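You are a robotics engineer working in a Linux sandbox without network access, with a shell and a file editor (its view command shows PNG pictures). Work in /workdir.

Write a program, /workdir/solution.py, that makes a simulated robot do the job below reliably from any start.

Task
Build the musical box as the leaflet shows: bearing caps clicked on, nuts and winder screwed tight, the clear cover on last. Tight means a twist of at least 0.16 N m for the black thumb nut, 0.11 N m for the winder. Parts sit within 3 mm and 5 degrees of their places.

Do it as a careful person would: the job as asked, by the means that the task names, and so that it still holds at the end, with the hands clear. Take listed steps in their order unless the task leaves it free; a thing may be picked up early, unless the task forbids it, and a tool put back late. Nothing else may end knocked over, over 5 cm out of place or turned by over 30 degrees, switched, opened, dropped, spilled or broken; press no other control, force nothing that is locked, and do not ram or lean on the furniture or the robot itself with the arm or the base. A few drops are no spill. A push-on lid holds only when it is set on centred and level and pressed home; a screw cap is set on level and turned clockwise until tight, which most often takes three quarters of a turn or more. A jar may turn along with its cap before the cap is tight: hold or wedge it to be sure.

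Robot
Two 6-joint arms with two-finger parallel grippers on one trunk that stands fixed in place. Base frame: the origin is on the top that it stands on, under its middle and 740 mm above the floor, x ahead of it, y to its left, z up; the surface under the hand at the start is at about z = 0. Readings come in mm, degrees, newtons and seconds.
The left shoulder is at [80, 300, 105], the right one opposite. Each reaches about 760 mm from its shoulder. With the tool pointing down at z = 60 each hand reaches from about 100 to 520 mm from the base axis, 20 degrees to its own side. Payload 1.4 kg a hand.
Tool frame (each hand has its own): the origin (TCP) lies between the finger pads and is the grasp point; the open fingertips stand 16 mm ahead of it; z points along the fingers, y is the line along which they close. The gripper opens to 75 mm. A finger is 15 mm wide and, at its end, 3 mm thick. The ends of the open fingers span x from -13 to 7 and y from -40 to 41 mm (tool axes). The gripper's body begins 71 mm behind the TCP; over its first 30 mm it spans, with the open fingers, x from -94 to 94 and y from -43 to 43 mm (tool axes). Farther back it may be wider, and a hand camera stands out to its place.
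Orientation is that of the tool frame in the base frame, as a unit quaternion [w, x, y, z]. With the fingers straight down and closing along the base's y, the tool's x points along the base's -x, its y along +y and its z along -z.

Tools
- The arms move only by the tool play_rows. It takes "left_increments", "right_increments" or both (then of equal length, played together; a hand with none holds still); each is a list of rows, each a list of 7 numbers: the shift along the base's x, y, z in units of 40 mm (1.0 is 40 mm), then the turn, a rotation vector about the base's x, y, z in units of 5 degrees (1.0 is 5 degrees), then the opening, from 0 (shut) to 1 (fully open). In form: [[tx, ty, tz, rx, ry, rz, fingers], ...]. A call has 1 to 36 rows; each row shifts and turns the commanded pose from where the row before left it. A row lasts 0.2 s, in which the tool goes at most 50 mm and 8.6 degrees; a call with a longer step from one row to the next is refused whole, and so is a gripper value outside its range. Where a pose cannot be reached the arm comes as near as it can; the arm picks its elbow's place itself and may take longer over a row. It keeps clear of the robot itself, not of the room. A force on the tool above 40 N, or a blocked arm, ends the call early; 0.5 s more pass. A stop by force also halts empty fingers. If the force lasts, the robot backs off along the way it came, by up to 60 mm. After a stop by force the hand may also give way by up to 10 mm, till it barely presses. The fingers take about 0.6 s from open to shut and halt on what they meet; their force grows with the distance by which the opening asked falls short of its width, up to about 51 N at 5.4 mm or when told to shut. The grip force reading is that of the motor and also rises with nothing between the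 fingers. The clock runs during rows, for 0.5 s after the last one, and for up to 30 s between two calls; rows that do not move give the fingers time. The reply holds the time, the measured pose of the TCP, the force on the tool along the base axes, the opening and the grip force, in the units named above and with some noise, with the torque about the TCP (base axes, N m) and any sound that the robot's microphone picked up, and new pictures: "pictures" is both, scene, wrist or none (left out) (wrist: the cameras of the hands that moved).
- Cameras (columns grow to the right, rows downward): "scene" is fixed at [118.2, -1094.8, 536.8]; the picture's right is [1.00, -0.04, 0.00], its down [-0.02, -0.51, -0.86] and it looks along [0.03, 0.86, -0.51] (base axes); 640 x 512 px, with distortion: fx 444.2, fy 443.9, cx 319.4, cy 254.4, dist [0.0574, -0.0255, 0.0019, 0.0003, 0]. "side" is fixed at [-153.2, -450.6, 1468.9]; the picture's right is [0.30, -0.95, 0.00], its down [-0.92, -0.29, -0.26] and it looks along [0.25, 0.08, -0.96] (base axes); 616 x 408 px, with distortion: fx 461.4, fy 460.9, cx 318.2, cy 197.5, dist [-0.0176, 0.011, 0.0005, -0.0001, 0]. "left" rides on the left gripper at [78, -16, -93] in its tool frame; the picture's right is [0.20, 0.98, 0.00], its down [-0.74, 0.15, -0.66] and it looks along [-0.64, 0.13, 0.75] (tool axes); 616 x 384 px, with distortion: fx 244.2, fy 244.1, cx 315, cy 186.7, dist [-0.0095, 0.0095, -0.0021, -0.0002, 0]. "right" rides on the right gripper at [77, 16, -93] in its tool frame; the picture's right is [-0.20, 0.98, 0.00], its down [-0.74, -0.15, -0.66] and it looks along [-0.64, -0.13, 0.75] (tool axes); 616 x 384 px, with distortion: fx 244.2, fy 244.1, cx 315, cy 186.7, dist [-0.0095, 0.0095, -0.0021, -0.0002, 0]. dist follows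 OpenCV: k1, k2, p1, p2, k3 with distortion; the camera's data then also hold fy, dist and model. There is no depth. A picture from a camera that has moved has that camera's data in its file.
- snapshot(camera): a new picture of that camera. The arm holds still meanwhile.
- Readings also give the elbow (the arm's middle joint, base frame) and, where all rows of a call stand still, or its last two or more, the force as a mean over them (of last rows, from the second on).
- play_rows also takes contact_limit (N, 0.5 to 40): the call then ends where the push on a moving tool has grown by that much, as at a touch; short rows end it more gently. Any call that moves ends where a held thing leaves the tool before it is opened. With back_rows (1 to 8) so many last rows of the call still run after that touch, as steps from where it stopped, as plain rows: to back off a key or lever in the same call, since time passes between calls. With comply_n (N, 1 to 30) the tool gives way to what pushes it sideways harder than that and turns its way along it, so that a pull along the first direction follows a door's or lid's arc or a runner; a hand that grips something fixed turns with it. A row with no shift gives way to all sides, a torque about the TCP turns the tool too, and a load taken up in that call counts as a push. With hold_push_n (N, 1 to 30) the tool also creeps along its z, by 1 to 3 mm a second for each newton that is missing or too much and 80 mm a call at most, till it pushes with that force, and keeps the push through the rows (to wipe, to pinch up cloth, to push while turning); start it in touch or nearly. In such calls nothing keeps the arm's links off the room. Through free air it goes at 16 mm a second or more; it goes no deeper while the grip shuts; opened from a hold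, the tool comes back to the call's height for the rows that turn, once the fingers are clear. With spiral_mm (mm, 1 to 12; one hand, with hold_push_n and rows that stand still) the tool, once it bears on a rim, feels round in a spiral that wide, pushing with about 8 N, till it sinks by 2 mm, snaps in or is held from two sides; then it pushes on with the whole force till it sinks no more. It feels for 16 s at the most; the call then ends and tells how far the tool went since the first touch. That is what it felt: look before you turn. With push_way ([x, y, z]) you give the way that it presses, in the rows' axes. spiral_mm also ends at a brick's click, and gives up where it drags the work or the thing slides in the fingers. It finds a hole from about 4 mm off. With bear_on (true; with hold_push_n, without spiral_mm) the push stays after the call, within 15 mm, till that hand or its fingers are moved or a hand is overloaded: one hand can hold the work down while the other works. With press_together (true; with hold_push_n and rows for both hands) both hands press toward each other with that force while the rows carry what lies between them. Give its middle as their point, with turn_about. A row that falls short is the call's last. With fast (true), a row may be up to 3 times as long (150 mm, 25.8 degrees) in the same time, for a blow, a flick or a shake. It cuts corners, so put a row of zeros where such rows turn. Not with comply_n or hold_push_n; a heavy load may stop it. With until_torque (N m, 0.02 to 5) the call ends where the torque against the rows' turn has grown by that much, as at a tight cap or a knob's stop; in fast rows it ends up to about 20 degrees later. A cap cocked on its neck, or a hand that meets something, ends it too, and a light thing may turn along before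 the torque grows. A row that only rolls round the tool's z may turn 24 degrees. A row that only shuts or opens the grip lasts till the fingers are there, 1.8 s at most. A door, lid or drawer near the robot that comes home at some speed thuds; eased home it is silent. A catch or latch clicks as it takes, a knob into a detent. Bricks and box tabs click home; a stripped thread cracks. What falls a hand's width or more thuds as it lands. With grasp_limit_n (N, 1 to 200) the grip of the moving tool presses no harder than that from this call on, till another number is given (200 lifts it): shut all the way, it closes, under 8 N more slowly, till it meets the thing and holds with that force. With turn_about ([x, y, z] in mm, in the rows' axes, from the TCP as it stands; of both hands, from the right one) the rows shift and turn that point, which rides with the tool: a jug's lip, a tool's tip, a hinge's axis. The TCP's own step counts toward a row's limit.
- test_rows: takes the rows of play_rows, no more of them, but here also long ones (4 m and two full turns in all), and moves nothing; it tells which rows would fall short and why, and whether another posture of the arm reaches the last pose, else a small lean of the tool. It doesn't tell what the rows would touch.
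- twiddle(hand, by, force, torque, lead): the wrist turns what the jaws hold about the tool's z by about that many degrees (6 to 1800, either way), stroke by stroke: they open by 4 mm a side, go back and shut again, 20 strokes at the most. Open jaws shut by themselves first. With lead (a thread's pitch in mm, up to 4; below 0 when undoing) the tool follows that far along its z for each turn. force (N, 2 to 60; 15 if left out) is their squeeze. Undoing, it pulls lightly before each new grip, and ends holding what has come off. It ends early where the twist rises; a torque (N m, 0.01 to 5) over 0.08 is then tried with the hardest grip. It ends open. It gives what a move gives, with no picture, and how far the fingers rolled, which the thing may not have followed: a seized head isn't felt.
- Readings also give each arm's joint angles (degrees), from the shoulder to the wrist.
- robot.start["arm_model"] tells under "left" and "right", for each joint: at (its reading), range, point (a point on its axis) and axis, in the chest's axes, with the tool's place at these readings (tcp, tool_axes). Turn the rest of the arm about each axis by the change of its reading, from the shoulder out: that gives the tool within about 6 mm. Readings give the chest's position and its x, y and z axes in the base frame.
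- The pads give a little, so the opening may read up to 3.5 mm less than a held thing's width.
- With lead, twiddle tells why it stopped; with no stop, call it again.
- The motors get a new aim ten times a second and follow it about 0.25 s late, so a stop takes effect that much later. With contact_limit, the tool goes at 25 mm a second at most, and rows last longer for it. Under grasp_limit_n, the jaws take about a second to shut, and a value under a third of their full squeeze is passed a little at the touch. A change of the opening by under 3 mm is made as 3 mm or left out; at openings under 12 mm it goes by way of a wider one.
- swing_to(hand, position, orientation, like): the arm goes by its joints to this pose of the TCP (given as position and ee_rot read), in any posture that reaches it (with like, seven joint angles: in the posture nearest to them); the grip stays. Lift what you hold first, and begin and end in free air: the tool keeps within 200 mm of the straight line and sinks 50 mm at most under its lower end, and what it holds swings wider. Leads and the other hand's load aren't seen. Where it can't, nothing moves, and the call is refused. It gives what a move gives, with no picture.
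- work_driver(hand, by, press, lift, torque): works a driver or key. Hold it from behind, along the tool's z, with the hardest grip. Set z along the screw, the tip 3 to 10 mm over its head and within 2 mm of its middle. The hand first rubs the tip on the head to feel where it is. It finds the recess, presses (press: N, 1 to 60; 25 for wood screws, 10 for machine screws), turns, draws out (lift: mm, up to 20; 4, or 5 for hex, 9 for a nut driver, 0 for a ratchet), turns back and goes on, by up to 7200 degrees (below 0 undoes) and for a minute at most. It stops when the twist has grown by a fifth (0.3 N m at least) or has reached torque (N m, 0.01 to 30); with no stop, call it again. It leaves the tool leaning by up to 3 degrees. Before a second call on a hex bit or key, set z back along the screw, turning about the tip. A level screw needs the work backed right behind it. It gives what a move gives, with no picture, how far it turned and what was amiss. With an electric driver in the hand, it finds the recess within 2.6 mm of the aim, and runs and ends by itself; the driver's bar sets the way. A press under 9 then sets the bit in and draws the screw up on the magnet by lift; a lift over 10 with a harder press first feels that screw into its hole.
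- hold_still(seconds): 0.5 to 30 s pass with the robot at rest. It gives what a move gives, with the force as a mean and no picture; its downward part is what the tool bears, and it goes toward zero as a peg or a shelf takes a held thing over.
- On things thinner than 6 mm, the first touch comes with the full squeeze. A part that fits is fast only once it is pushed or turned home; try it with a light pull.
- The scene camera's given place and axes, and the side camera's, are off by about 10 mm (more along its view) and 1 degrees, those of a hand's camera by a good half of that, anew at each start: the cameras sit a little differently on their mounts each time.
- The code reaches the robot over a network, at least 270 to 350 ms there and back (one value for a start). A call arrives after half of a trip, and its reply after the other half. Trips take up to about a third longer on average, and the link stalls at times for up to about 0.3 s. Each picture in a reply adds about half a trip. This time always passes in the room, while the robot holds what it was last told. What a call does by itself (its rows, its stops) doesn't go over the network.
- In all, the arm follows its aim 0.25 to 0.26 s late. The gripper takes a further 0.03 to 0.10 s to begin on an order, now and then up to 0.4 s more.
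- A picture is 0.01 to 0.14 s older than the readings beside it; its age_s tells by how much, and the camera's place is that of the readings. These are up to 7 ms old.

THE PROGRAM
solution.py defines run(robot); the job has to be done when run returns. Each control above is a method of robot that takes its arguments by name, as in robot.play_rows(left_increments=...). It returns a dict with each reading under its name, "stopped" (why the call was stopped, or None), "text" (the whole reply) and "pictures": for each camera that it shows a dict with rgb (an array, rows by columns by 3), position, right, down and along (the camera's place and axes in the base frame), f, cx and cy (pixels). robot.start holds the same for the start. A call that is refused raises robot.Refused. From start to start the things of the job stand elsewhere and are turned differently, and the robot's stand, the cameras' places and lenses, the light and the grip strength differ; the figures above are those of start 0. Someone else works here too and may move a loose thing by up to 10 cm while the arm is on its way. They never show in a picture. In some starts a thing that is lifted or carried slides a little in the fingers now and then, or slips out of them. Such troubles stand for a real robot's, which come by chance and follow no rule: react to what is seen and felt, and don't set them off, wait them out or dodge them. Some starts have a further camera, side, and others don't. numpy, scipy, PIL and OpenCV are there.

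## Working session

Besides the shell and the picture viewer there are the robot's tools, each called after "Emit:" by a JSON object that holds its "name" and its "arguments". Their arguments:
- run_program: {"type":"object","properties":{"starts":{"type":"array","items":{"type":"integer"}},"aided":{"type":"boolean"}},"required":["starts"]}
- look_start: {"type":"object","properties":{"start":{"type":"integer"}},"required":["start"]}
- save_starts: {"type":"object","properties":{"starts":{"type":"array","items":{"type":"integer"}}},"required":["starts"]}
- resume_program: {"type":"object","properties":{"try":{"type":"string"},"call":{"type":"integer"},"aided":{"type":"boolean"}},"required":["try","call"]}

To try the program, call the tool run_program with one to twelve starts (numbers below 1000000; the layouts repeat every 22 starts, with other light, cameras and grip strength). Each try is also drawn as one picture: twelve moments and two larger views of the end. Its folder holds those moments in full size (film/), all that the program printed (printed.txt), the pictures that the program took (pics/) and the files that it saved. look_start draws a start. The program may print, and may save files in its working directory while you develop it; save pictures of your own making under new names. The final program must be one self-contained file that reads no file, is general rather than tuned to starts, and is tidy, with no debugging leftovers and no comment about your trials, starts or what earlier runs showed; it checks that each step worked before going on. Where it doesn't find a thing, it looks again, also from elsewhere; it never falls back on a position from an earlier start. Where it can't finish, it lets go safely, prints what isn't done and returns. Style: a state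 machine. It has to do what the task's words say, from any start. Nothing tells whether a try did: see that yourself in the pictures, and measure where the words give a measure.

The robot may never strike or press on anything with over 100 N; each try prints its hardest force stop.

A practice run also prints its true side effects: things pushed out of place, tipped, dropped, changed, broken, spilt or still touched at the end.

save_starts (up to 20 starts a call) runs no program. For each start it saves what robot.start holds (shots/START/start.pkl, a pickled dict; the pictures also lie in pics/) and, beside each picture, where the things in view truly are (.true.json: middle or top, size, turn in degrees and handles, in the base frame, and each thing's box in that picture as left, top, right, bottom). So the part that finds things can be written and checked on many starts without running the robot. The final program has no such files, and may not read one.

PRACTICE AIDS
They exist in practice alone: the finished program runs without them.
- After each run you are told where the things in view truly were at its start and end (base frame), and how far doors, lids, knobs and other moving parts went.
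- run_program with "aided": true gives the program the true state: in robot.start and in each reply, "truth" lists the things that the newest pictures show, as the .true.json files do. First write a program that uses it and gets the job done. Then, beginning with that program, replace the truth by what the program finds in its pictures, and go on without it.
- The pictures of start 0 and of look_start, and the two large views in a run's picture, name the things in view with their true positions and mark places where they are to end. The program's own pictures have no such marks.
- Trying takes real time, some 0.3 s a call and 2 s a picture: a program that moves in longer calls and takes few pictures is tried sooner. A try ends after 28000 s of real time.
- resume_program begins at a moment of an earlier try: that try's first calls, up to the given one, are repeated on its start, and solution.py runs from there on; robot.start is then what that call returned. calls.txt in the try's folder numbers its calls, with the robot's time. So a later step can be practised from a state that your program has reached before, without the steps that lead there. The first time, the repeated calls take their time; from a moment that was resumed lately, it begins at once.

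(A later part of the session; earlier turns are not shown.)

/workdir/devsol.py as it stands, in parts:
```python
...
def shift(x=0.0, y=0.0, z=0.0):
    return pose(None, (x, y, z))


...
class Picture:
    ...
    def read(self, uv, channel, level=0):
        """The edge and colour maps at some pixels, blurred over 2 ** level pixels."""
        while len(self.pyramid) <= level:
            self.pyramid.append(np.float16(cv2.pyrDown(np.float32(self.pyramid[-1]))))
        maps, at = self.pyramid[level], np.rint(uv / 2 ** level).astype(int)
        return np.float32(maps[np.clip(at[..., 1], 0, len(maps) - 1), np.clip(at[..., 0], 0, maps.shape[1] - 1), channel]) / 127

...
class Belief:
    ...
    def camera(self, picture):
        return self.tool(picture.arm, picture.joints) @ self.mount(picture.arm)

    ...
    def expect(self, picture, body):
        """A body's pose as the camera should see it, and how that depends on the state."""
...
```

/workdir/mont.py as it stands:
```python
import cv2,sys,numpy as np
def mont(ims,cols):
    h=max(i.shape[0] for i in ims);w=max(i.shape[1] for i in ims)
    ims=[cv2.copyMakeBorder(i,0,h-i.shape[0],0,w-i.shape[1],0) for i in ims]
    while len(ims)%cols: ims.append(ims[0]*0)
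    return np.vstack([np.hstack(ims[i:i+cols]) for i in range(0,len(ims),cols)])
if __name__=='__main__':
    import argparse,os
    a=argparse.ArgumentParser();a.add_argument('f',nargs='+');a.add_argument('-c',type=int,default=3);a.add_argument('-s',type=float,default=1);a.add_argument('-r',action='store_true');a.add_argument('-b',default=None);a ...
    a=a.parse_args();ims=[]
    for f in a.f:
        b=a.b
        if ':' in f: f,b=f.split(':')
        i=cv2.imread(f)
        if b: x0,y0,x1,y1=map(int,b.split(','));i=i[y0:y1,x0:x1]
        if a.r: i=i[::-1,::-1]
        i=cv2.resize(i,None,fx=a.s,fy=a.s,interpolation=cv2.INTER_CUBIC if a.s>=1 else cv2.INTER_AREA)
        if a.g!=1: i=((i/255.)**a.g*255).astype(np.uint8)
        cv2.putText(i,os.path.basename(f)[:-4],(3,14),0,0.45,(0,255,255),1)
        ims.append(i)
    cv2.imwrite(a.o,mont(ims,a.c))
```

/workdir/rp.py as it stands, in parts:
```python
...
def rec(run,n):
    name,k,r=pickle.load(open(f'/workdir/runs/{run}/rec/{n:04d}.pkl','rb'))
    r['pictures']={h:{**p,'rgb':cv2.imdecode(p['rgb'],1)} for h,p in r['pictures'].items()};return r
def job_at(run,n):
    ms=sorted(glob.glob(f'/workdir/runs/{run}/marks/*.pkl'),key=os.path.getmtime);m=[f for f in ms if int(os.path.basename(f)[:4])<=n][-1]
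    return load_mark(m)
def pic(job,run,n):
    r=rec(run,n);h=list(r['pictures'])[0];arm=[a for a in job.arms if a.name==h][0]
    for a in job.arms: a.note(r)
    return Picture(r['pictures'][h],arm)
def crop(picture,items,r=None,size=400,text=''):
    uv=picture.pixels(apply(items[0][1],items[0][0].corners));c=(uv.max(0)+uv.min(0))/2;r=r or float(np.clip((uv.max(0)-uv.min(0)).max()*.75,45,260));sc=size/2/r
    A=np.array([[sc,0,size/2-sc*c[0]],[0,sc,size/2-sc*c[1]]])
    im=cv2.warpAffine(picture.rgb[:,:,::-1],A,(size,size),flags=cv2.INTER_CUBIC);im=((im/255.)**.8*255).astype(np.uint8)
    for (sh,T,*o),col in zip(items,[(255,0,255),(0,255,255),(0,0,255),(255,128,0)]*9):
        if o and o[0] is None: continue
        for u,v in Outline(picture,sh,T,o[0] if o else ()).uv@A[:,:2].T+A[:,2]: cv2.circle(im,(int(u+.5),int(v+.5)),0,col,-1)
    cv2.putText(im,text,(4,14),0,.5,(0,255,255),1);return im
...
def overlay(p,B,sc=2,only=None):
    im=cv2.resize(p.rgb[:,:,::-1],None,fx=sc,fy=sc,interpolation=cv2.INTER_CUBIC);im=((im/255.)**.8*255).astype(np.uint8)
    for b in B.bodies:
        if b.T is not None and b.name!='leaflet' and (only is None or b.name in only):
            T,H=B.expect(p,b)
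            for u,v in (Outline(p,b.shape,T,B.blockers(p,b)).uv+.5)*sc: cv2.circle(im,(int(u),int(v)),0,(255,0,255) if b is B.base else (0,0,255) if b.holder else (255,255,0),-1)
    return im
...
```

```bash
cd /workdir; python - <<'E'
exec(open('/workdir/rp.py').read())
out=[]
for run,m,n in (('017_start29',85,88),('017_start29',74,76),('017_start22',56,57),('017_start27',55,58)):
    job=job_at(run,m);B=job.belief
    while not os.path.exists(f'runs/{run}/rec/{n:04d}.pkl') or not rec(run,n)['pictures']: n+=1
    p=pic(job,run,n);im=overlay(p,B,1);cv2.putText(im,f'{run} {n}',(4,14),0,.5,(0,255,255),1);out.append(im)
cv2.imwrite('/workdir/v/a.png',mont(out,2))
E
```

```text
(no output)
```

View /workdir/v/a.png

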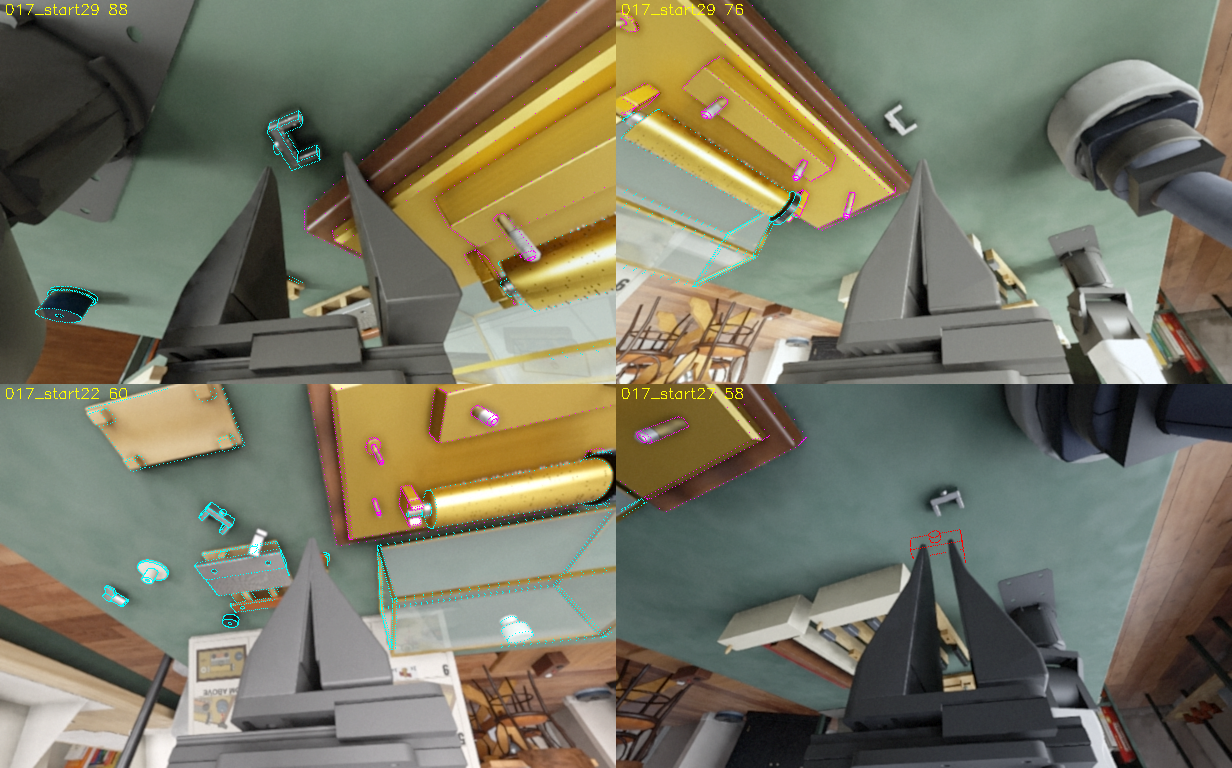

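```bash
cd /workdir; python - <<'E'
exec(open('/workdir/rp.py').read())
out=[]
for run,m,ns in (('017_start30',481,(483,484)),('017_start30',486,(489,490)),('017_start24',0,())):
    if not ns:
        m=[int(os.path.basename(f)[:4]) for f in glob.glob(f'runs/{run}/marks/*hand_over*')][0];ns=[n for n in range(m+1,m+6) if os.path.exists(f'runs/{run}/rec/{n:04d}.pkl') and rec(run,n)['pictures']][1:3]
    for n in ns:
        job=job_at(run,m);B=job.belief;p=pic(job,run,n);b=job.part;T,H=B.expect(p,b)
        g=inv(B.camera(p))@b.holder.tool
        out.append(crop(p,[(b.shape,T,())]+[(FINGER_SHAPES[s],g@shift(y=s*b.holder.gap/2),()) for s in (1,-1)],110,500,text=f'{run} {n} open loop'))
cv2.imwrite('/workdir/v/a.png',mont(out,3))
E
```

```text
(no output)
```

View /workdir/v/a.png

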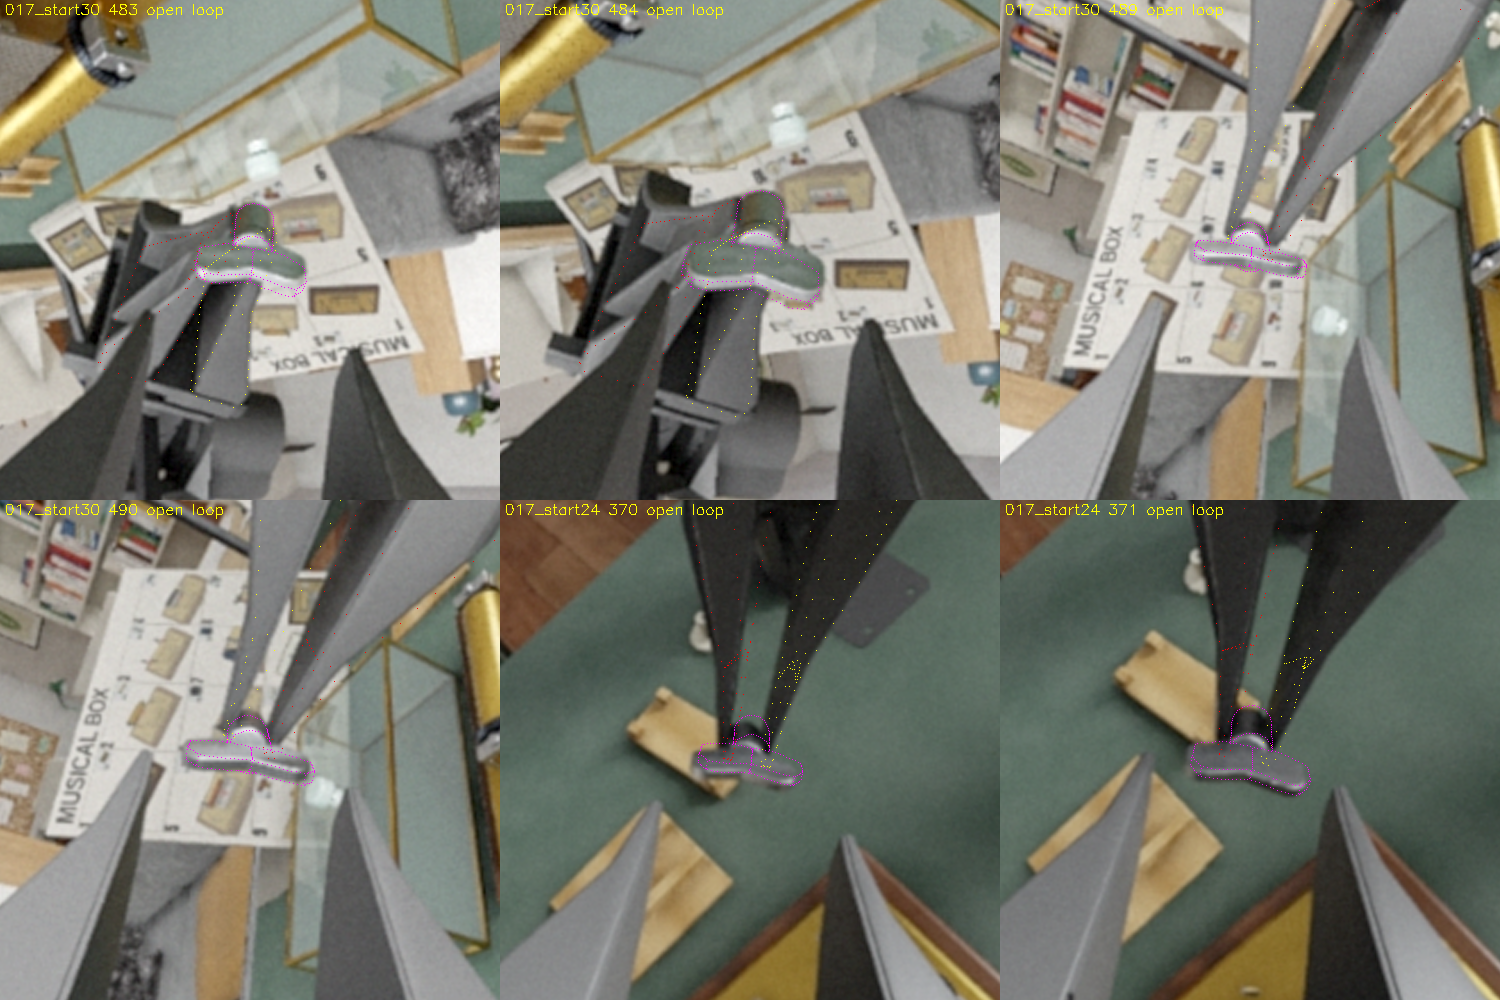

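```bash
cd /workdir; wc -l src/*; cat src/a_*.py src/b_*.py src/c_*.py
```

```text
   153 src/a_geom.py
    90 src/b_shape.py
   192 src/c_models.py
   234 src/d_vision.py
   214 src/e_belief.py
   132 src/f_arm.py
   384 src/g_plan.py
   216 src/h_find.py
    87 src/i_eyes.py
   266 src/j_hands.py
   243 src/k_job.py
  2211 total
import enum
import itertools
import math
import re

import cv2
import numpy as np
from scipy.spatial import ConvexHull
from scipy.spatial.transform import Rotation

# ---------------------------------------------------------------- geometry (mm, degrees)

X, Y, Z = np.eye(3)
DOWN = np.diag([-1.0, 1.0, -1.0])


def spin(vector):
    return Rotation.from_rotvec(np.asarray(vector, float), degrees=True).as_matrix()


def spin_of(R):
    return Rotation.from_matrix(R).as_rotvec(degrees=True)


def about(axis, angle):
    c, s = math.cos(math.radians(angle)), math.sin(math.radians(angle))
    i, j = (axis + 1) % 3, (axis + 2) % 3
    R = np.eye(3)
    R[i, i], R[i, j], R[j, i], R[j, j] = c, -s, s, c
    return R


def pose(R=None, p=(0, 0, 0)):
    T = np.eye(4)
    T[:3, 3] = p
    if R is not None:
        T[:3, :3] = R
    return T


def shift(x=0.0, y=0.0, z=0.0):
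    return pose(None, (x, y, z))


def flat(x, y, z, yaw):
    return pose(about(2, yaw), (x, y, z))


def raised(T, height):
    return shift(z=height) @ T


def turn(axis, angle):
    return pose(about(axis, angle))


def inv(T):
    return pose(T[:3, :3].T, -T[:3, :3].T @ T[:3, 3])


def apply(T, points):
    return np.asarray(points, float) @ T[:3, :3].T + T[:3, 3]


def lowest(T, points):
    points = apply(T, points)
    return points[np.argmin(points[:, 2])]


def twist(six):
    return pose(spin(six[3:]), six[:3])


def twist_of(T):
    return np.r_[T[:3, 3], spin_of(T[:3, :3])]


def adjoint(T):
    """Carries a small twist from the frame T into the frame that T is given in."""
    A = np.zeros((6, 6))
    A[:3, :3] = A[3:, 3:] = T[:3, :3]
    A[:3, 3:] = np.cross(T[:3, 3], T[:3, :3].T).T * math.pi / 180
    return A


def bearing(v):
    return math.degrees(math.atan2(v[1], v[0]))


def wrap(angle):
    return (angle + 180) % 360 - 180


def angle_between(a, b):
    return math.degrees(math.atan2(np.linalg.norm(np.cross(a, b)), np.dot(a, b)))


def apart(a, b):
    """How many mm and how many degrees two poses are apart."""
    return float(np.linalg.norm(b[:3, 3] - a[:3, 3])), float(np.linalg.norm(spin_of(b[:3, :3] @ a[:3, :3].T)))


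def facing(yaw, pitch=0.0):
    """Tool axes: camera behind when looking along yaw, fingers leaning forward by pitch."""
    return about(2, yaw) @ about(1, -pitch) @ DOWN


# ---------------------------------------------------------------- kinematics

JOINT_RANGE = np.array([[-148, 173], [-88, 118], [2, 175], [-88, 88], [2, 178], [-118, 118]], float)
COLUMN = np.array([60.0, -300.0, 105.0])
SHOULDER, UPPER_ARM, FOREARM, WRIST, HAND = 20.0, 264.0, (-60.0, 0.0, 245.0), 74.0, (-44.0, 0.0, -166.0)


def mirrored(T, side):
    """The left arm (side -1) is the mirror image of the right one (side 1)."""
    m = np.array([1.0, side, 1.0, 1.0])
    return T * np.outer(m, m)


def links(q, side):
    """The frames behind the six joints, and the tool's."""
    steps = [pose(about(2, q[0]), COLUMN), pose(about(1, q[1]), (SHOULDER, 0, 0)), pose(about(1, q[2]), (0, 0, UPPER_ARM)),
             pose(about(1, q[3] - 180), FOREARM), pose(about(0, 90 - q[4]), (0, 0, -WRIST)), pose(about(2, -q[5])),
             pose(DOWN, HAND)]
    frames, T = [], np.eye(4)
    for step in steps:
        T = T @ step
        frames.append(mirrored(T, side))
    return frames


def joints_for(T, side):
    """The joint angles that put the tool at T (one pose or an array of them); NaN where it is out of reach."""
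    T = mirrored(T, side)
    x, y, z = np.moveaxis(T[..., :3, :] @ (HAND[0], 0, HAND[2], 1) - COLUMN, -1, 0)
    q0 = np.arctan2(y, x)
    cos, sin = np.cos(q0)[..., None], np.sin(q0)[..., None]
    out, across = cos * T[..., 0, :] + sin * T[..., 1, :], cos * T[..., 1, :] - sin * T[..., 0, :]
    swing, roll = np.arcsin(np.clip(across[..., 2], -1, 1)), np.arctan2(across[..., 0], across[..., 1])
    pitch = np.arctan2(out[..., 2], -T[..., 2, 2])
    r, h = np.hypot(x, y) - SHOULDER - WRIST * np.sin(pitch), z + WRIST * np.cos(pitch)
    forearm = math.hypot(FOREARM[0], FOREARM[2])
    c = (r * r + h * h - UPPER_ARM ** 2 - forearm ** 2) / (2 * UPPER_ARM * forearm)
    bend = np.where(np.abs(c) < 1, np.arccos(np.clip(c, -1, 1)), np.nan)
    q1 = math.pi / 2 - np.arctan2(h, r) - np.arctan2(forearm * np.sin(bend), UPPER_ARM + forearm * c)
    q2 = bend + math.atan2(-FOREARM[0], FOREARM[2])
    return wrap(np.degrees(np.stack([q0, q1, q2, math.pi - q1 - q2 - pitch, math.pi / 2 - swing, roll], -1)))


def leeway(q):
    """Degrees that the joints have left to their nearest limit."""
    return np.nan_to_num(np.minimum(q - JOINT_RANGE[:, 0], JOINT_RANGE[:, 1] - q).min(-1), nan=-99.0)


# ---------------------------------------------------------------- solid models

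def box(x0, x1, y0, y1, z0, z1):
    return np.array([[x, y, z] for x in (x0, x1) for y in (y0, y1) for z in (z0, z1)], float)


def slab(half_x, half_y, z0, z1):
    return box(-half_x, half_x, -half_y, half_y, z0, z1)


def lathe(profile, x=0.0, y=0.0):
    """Corners of a convex body turned about z; profile holds (radius, z) pairs."""
    a = np.arange(24) * math.pi / 12
    return np.vstack([np.c_[x + 1.004 * r * np.cos(a), y + 1.004 * r * np.sin(a), 0 * a + z] for r, z in profile])


def rod(radius, z0, z1, x=0.0, y=0.0):
    return lathe([(radius, z0), (radius, z1)], x, y)


def prism(outline, y0, y1):
    """Corners of an outline in the x-z plane, drawn out along y."""
    return np.array([[x, y, z] for x, z in outline for y in (y0, y1)], float)


class Shape:
    """A union of convex solids, each with a colour, and points strewn along its edges.

    holes are (x, y, z, radius) of round openings in faces that look up; glass is one more solid, which doesn't show."""

    def __init__(self, solids, holes=(), step=1.5, glass=None):
        self.solids = [np.asarray(corners, float) for _, corners in solids]
        self.colours = [colour for colour, _ in solids]
        planes, self.first, edges = [], [], []
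        for k, v in enumerate(self.solids + ([] if glass is None else [glass])):
            hull = ConvexHull(v)
            eq = hull.equations
            self.first.append(len(planes))
            planes += list(eq[np.unique(np.round(eq, 4) + 0.0, axis=0, return_index=True)[1]])
            for i, (corners, neighbours) in enumerate(zip(hull.simplices, hull.neighbors)):
                for c, j in enumerate(neighbours):
                    cos = eq[i, :3] @ eq[j, :3]
                    if j > i and cos < 0.99999 and v is not glass:
                        edges.append((v[corners[c - 1]], v[corners[c - 2]], eq[i, :3], eq[j, :3], cos < 0.93, k))
        for k, (x, y, z, radius) in enumerate(holes):
            v = lathe([(radius, z)], x, y)[::2]
            edges += [(v[i - 1], v[i], Z, Z, True, len(solids) + k) for i in range(len(v))]
        rows = []
        for a, b, n1, n2, crease, k in edges:
            length = np.linalg.norm(b - a)
            count = max(1, round(length / max(step, length / 30)))
            weight = min(1.0, length / count / step)
            rows += [np.r_[a + (b - a) * (i + 0.5) / count, (b - a) / length, n1, n2, crease, weight, k] for i in range(count)]
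        rows = np.array(rows)
        self.points, self.tangents, self.normals = rows[:, 0:3], rows[:, 3:6], (rows[:, 6:9], rows[:, 9:12])
        self.crease, self.weights, self.owner = rows[:, 12] > 0, rows[:, 13], rows[:, 14].astype(int)
        self.colours = np.array(self.colours + [""] * len(holes))
        self.planes = np.array(planes, np.float32)
        self.corners = np.vstack(self.solids)
        self.bounds = np.array([self.corners.min(0), self.corners.max(0)])
        self.centre = self.bounds.mean(0)
        self.radius = float(np.linalg.norm(self.corners - self.centre, axis=1).max())
        probes = np.vstack([self.corners, self.points])
        self.probes = probes[np.unique(np.round(probes / 2.5), axis=0, return_index=True)[1]]

    def distances(self, points):
        """A lower bound of each point's distance from each solid, negative inside it."""
        return np.maximum.reduceat(np.float32(points) @ self.planes[:, :3].T + self.planes[:, 3], self.first, axis=1)

    def distance(self, points):
        return self.distances(points).min(1)

    def hides(self, points, eye, slack):
        """Which of the points the shape, shrunk by slack, hides from the eye."""
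        at_point = np.float32(points) @ self.planes[:, :3].T + (self.planes[:, 3] + np.float32(slack))
        change = at_point - (self.planes[:, :3] @ np.float32(eye) + self.planes[:, 3] + np.float32(slack))
        change[np.abs(change) < 1e-6] = 1e-6
        t = at_point / change
        enter = np.maximum.reduceat(np.where(change > 0, t, 0), self.first, axis=1)
        leave = np.minimum.reduceat(np.where(change > 0, 1, t), self.first, axis=1)
        return (np.maximum(enter, 0) < np.minimum(leave, 1))[:, :len(self.solids)].any(1)

    def edges_from(self, eye):
        """The edge points that face the eye, and which of them lie on a solid's outline."""
        front = [((eye - self.points) * n).sum(1) > 0 for n in self.normals]
        outline = front[0] != front[1]
        index = np.nonzero(outline | (front[0] & self.crease))[0]
        return index, outline[index]


# ---------------------------------------------------------------- the gripper

FINGER = {"a": (7.2, -0.5, 13.6), "b": (7.3, 2.5, 14.7), "c": (-4.4, 0.1, 14.9), "d": (-17.2, 0.1, 0.8), "e": (-47.6, 2.2, -32.8),
          "f": (6.7, 3.3, -55.0), "g": (7.3, 7.15, -12.4), "h": (7.1, 22.85, -49.8)}
FINGER_END = np.array([FINGER[k] for k in "abcdg"] + [(-4.4, 2.4, 14.9), (-17.2, 2.6, 0.8), (7.1, 0.6, -12.4), (-28, 0.9, -11.5),
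                                                      (5.5, 0, 16.7), (5.5, 2.5, 16.7), (-3, 0, 16.7), (-3, 2.4, 16.7)])
FINGER_ROOT = np.array([FINGER[k] for k in "efgh"] + [(7.1, 0.6, -12.4), (-28, 0.9, -11.5), (-28, 3, -11.5), (-50, 14, -50),
                                                      (8, 25, -62), (8, 3, -62), (-70, 3, -62), (-70, 18, -62)])
FINGER_SHAPES = {s: Shape([("", FINGER_END * (1, s, 1)), ("", FINGER_ROOT * (1, s, 1))], step=5) for s in (1, -1)}
PALM = Shape([("", np.vstack([box(-94, -60, -45, 45, -100, -47), box(-60, 17, -48, 48, -100, -61)]))], step=8)
CAMERA = Shape([("", prism([(17, -75), (17, -133), (76, -133), (101, -100), (93, -80)], -40, 40))], step=8)
PAD, FULL_GAP, FINGER_ROOM = np.array([1.0, 0.0, 10.0]), 75.0, 7.0


def fingertips(gap):
    return np.vstack([FINGER_END * (1, s, 1) + (0, s * gap / 2, 0) for s in (1, -1)])


def gripper_blockers(gap):
    """The parts of the gripper that hide things from its camera, placed in the tool's frame."""
    return [(FINGER_SHAPES[s], shift(y=s * gap / 2)) for s in (1, -1)] + [(PALM, np.eye(4))]


class FingerLines:
    """The fingers' outlines as their camera sees them when they are wide open."""

    def __init__(self, gap):
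        rows = []
        for s in (1, -1):
            for line in ("ab", "ac", "cd", "de", "bg", "gh"):
                a, b = (np.array(FINGER[k]) * (1, s, 1) + (0, s * gap / 2, 0) for k in line)
                length = np.linalg.norm(b - a)
                outward = (1, 0, 1) if line == "ab" else (0, s if line[0] in "bg" else -s, 0)
                count = max(3, int(length / 1.2))
                rows += [np.r_[a + (b - a) * (i + 0.8) / (count + 0.6), (b - a) / length, outward] for i in range(count)]
        rows = np.array(rows)
        self.points, self.tangents, self.normals = rows[:, :3], rows[:, 3:6], (rows[:, 6:], rows[:, 6:])
        self.weights, self.owner, self.colours = np.ones(len(rows)), np.zeros(len(rows), int), np.array([""])
        self.centre, self.radius = np.zeros(3), -10.0

    def edges_from(self, eye):
        return np.arange(len(self.points)), np.ones(len(self.points), bool)


# ---------------------------------------------------------------- the kit

def pin(radius, z0, z1, place, point):
    return "", lathe([(radius, z0), (radius, z1 - 1.5 * point), (radius - point, z1)], *place)


def axle(radius, x0, x1):
    return rod(radius, x0, x1)[:, [2, 0, 1]]


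PLATE_TOP, BLOCK_TOP, STUD_TOP, ARBOR_TOP, POST_TOP, SLOT = 33.9, 52.3, 73.0, 65.1, 64.0, 55.3
STUDS, POSTS = [(-36.25, 27.12), (-36.25, -37.27)], [(22.2, 61.93), (22.2, -68.09)]
ARBOR, BRAKE_PIN, WHEEL_PIN = (-24.25, 90.5), (-22.16, -92.75), (21.26, -92.8)

BASE = Shape([("walnut", slab(75, 130, 2.4, 21.6)),
              ("brass", np.vstack([slab(61.5, 117, 21.6, 29.5), slab(58.5, 114, 21.6, PLATE_TOP)])),
              ("", box(-48.4, -22.3, -55.2, 45.1, PLATE_TOP, BLOCK_TOP)),
              *[pin(2.5, BLOCK_TOP, STUD_TOP, stud, 1.2) for stud in STUDS], pin(3, PLATE_TOP, ARBOR_TOP, ARBOR, 1.2),
              ("", rod(5.1, PLATE_TOP, 35.9, *BRAKE_PIN)), pin(1.5, 35.9, 63.4, BRAKE_PIN, 0.8), pin(1.5, PLATE_TOP, 55.2, WHEEL_PIN, 0.8),
              *[("", box(x - 8.6, x + 8.6, y - 4, y + 4, PLATE_TOP, SLOT)) for x, y in POSTS],
              *[("", prism([(x + s * u, z) for u, z in ((3.5, SLOT), (8.6, SLOT), (8.6, POST_TOP), (6.85, POST_TOP), (3.5, 60.4))], y - 4, y + 4))
                for x, y in POSTS for s in (1, -1)]])
CYLINDER = Shape([("brass", axle(13.9, -53.9, 49.4)), ("black", axle(17.1, 52.6, 58.7)), ("", axle(4.2, -60, -53.9)),
                  ("steel", axle(2.55, -69.8, -60)), ("steel", axle(2.55, 49.4, 69.8))])
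CAP = Shape([("steel", slab(13.5, 5, 12.1, 17.7)), ("steel", box(9.4, 13.5, -5, 5, 0, 12.1)), ("steel", box(-13.5, -9.4, -5, 5, 0, 12.1)),
             ("steel", rod(2.85, 17.7, 21.2))], step=1)
COMB = Shape([("steel", box(-26.8, -3.4, -50, 50, 0, 6)), ("steel", box(-3.4, 27.5, -49.4, 49.4, 4.4, 5.9))],
             [(-15, y, 6, 3.0) for y in (32.1, -32.1)])
BAR = Shape([("copper", slab(8.7, 46, 0, 4))], [(0, y, 4, 3.15) for y in (32.1, -32.1)])
NUT = Shape([("black", rod(6, 0, 4.2)), ("black", rod(11.7, 4.2, 12.8))], [(0, 0, 12.8, 2.6)], step=1)
BARREL = Shape([("", rod(20.7, 0, 3)), ("blue", rod(18.25, 3, 20.7))], [(0, 0, 20.7, 3.35)])
WING = [(0, 15), (7.8, 15), (15.3, 18.9), (15.8, 25.1), (13, 28.8), (9, 28.7), (0, 25.9)]
WINDER = Shape([("steel", rod(5.8, 0, 15))] + [("steel", prism([(s * x, z) for x, z in WING], -1.5, 1.5)) for s in (1, -1)], step=1)
BRAKE = Shape([("brass", rod(7.5, 0, 2.7)), ("brass", rod(4.5, 2.7, 24)), ("red", slab(15.8, 1.15, 11.3, 23.8))], [(0, 0, 24, 1.6)], step=1)
WHEEL = Shape([("white", rod(16.3, 0, 3.2)), ("white", rod(5.8, 3.2, 18))], [(0, 0, 18, 2.0)], step=1)
COVER = Shape([*[("wire", box(61.7 * s, 65.3 * s, -120, 120, z, z + 2)) for s in (1, -1) for z in (0, 77.5)],
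               *[("wire", box(-65.3, 65.3, 116.4 * s, 120 * s, z, z + 2)) for s in (1, -1) for z in (0, 77.5)],
               *[("wire", box(62 * s, 65.3 * s, 116.7 * t, 120 * t, 0, 79.5)) for s in (1, -1) for t in (1, -1)],
               ("", rod(7.5, 79.5, 88.6)), ("white", rod(11.3, 88.6, 99))], step=3, glass=slab(65, 120, 0, 79.5))
COMB_REST = Shape([("pine", slab(50.3, 45, 0, 3)), *[("pine", box(-50.3, 50.3, 14 * s, 22 * s, 3, 14)) for s in (1, -1)]], step=3)
CYLINDER_REST = Shape([("pine", slab(50.5, 22.6, 0, 3)),
                       *[("pine", box(35.7 * s, 45 * s, 12.6 * t, 20.5 * t, 3, 12.5)) for s in (1, -1) for t in (1, -1)]], step=3)
LEAFLET, LEAFLET_WALL = (Shape([("steel", prism([(0, 0), (4, 0), (160, 263), (156, 265)], -half, half))], step=8,
                               glass=prism([(0, 0), (193, 0), (156, 265)], -half, half)) for half in (210, 520))


def pinch(yaw, pitch, floor, x=0.0, y=0.0):
    """The tool with its pads over (x, y) and the lowest corner of its fingers at the height floor."""
    R = facing(yaw, pitch)
    return pose(R, (x - R[0] @ PAD, y - R[1] @ PAD, floor - (FINGER_END @ R[2]).min()))


class Grip:
    """A way to hold a part: the tool in the part's frame; fitting tells if the part may be set in its place like this.

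    width is what the fingers close on, span what they have to pass on their way down."""

    def __init__(self, tool, width, cost=0.0, fitting=True, span=None):
        self.tool, self.width, self.cost, self.fitting, self.span = tool, width, cost, fitting, span or width

    @property
    def opening(self):
        return min(FULL_GAP, self.span + 2 * FINGER_ROOM)


class Kind:
    """A kind of part. twins are the turns that leave it looking the same, rests the ways in which it may be put on the table,
    each with the leans about its x at which it may be let go; presses are poses in which the fingertips bear on it."""

    def __init__(self, shape, twins, rests, grips, presses=()):
        self.shape, self.twins, self.rests, self.grips, self.presses = shape, np.array(twins), rests, grips, presses
        for grip in grips:
            near = apply(inv(grip.tool), shape.probes)
            near = near[(np.abs(near[:, 0]) < 12) & (near[:, 2] < 28)]
            grip.span = max(grip.width, 2 * np.abs(near[:, 1]).max()) if shape is not COVER else grip.width


def upright_grips(width, floor, yaws, pitches, fitting, place=(0, 0), cost=0.0):
    return [Grip(pinch(yaw, pitch, floor, *place), width, cost + abs(pitch) / 15, abs(pitch) <= fitting) for yaw in yaws for pitch in pitches]


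def lying_cap_grips():
    """Across the whole cap, or else along one of its legs."""
    across = [Grip(inv(CAP_LYING) @ pinch(yaw, pitch, 1.5, 0, 1), 27, abs(pitch) / 20, False) for yaw, pitch in SIDEWAYS]
    return across + [Grip(inv(CAP_LYING) @ turn(2, yaw) @ pinch(0, pitch, 1.5, -12.5 if pitch > 0 else 12.5, 1.65 * side), 17.7, 8, False)
                     for yaw, side in ((0, 1), (180, -1)) for pitch in (0, 20, 30, 40, -15, -28)]


def lying_winder_grips():
    """By the socket, which is round, so that the hand may also lean sideways."""
    return [Grip(turn(2, lean) @ inv(WINDER_LYING) @ pinch(yaw, pitch, 1.5 + abs(lean) / 4, 0, 7), 11.6,
                 abs(pitch * yaw / 90 + 15) / 15 + abs(lean) / 2, False) for yaw, pitch in SIDEWAYS for lean in (0, 14, -14)]


ROUND, HALF = [turn(2, a) for a in range(0, 360, 15)], [turn(2, 0), turn(2, 180)]
STANDING, LEANS = [(np.eye(4), [0])], (0, 10, 20, 30, 40, -12, -25)
CAP_LYING = shift(z=5) @ turn(0, 90) @ shift(z=-10.5)
WINDER_LYING = shift(z=5.8) @ turn(0, 106) @ shift(z=-14.5)
SIDEWAYS = [(yaw, pitch) for yaw in (90, -90) for pitch in (0, 15, 28, 44, -15, -28)]
KINDS = {
    "cylinder": Kind(CYLINDER, [turn(0, a) for a in range(0, 360, 10)], [(shift(z=15.2) @ turn(1, -1.7), [0])],
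                     upright_grips(28, -10, (0, 180), (0, 10, 20, -12), 20)),
    "cap": Kind(CAP, HALF, [(np.eye(4), [0, -8, 8, -16, 16]), (CAP_LYING, [0])],
                upright_grips(27, 7, (90,), (0, 15), 15, (0, 2.5)) + upright_grips(27, 5, (90,), (28, -15), 0) + lying_cap_grips(),
                upright_grips(0, 17.7, (90,), (0, 10, 20), 0, (0, 3.5))),
    "comb": Kind(COMB, [np.eye(4)], STANDING, upright_grips(54.3, 0.4, (90, -90), (0, 8, -8, 18), 8, (0.35, 0)),
                 upright_grips(0, 6, (0, 20, -20, 180), (0, 10, 20), 0, (-17, 0))),
    "bar": Kind(BAR, HALF, STANDING, upright_grips(17.4, -1.8, (90,), (0, 8, -8, 18), 8)
                + upright_grips(17.4, 0.3, (90,), (0, 8, -8), 8, cost=1), upright_grips(0, 4, (0, 20, -20), (0, 10, 20), 0)),
    "nut": Kind(NUT, ROUND, STANDING, upright_grips(22.5, 3.5, (0,), LEANS, 12)),
    "barrel": Kind(BARREL, ROUND, STANDING, upright_grips(36, 7, (0,), LEANS, 12)),
    "winder": Kind(WINDER, HALF, STANDING, upright_grips(31.6, 13, (90,), (0, 15, -15), 15)),
    "brake": Kind(BRAKE, HALF, STANDING, upright_grips(9, 9, (0,), LEANS, 12)),
    "wheel": Kind(WHEEL, ROUND, STANDING, upright_grips(11.6, 5.5, (0,), LEANS, 12)),
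    "cover": Kind(COVER, HALF, STANDING, upright_grips(22, 85, range(0, 180, 15), (0, 10, 20, 30), 30)),
}
FALLEN_WINDER = Kind(WINDER, HALF, [(WINDER_LYING, [0])], lying_winder_grips())


class Thread:
    """How a part is screwed on: the pitch, the turn after which it feels the same to the fingers, and the twist to reach."""

    def __init__(self, pitch, period, torque):
        self.pitch, self.period, self.torque = pitch, period, torque


class Step:
    """A step of the leaflet. seat is the part's place on the base; from the height entry on, the base guides it;
    drop is how far above its seat the hand may have to leave it, over the height at which it is brought there."""

    def __init__(self, name, seat, entry, drop=0.0, over=None, clicks=False, thread=None):
        self.name, self.seat, self.entry, self.drop, self.clicks, self.thread = name, seat, entry, drop, clicks, thread
        self.over = over or entry + 15
        self.seats = [seat @ turn(2, yaw) for yaw in range(0, 180 if name == "winder" else 1, 10)]


STEPS = [Step("cylinder", flat(22.2, -2.7, 57.9, 90), 10, over=28),
         *[Step("cap", shift(*post, 51.9), 12.1, 3, clicks=True) for post in POSTS],
         Step("comb", shift(-21.5, -5.07, BLOCK_TOP), 20.7, 16),
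         Step("bar", shift(-36.25, -5.07, 58.3), 14.7, 3),
         *[Step("nut", shift(*stud, 62.3), 10.7, 5.7, thread=Thread(0.8, 45, 0.24)) for stud in STUDS],
         Step("barrel", shift(*ARBOR, PLATE_TOP), 31.2),
         Step("winder", shift(*ARBOR, 55), 10.1, 5, thread=Thread(1.0, 180, 0.17)),
         Step("brake", flat(*BRAKE_PIN, 35.9, 90), 27.5),
         Step("wheel", shift(*WHEEL_PIN, PLATE_TOP), 21.3),
         Step("cover", shift(z=21.6), 12.3, over=80)]
```

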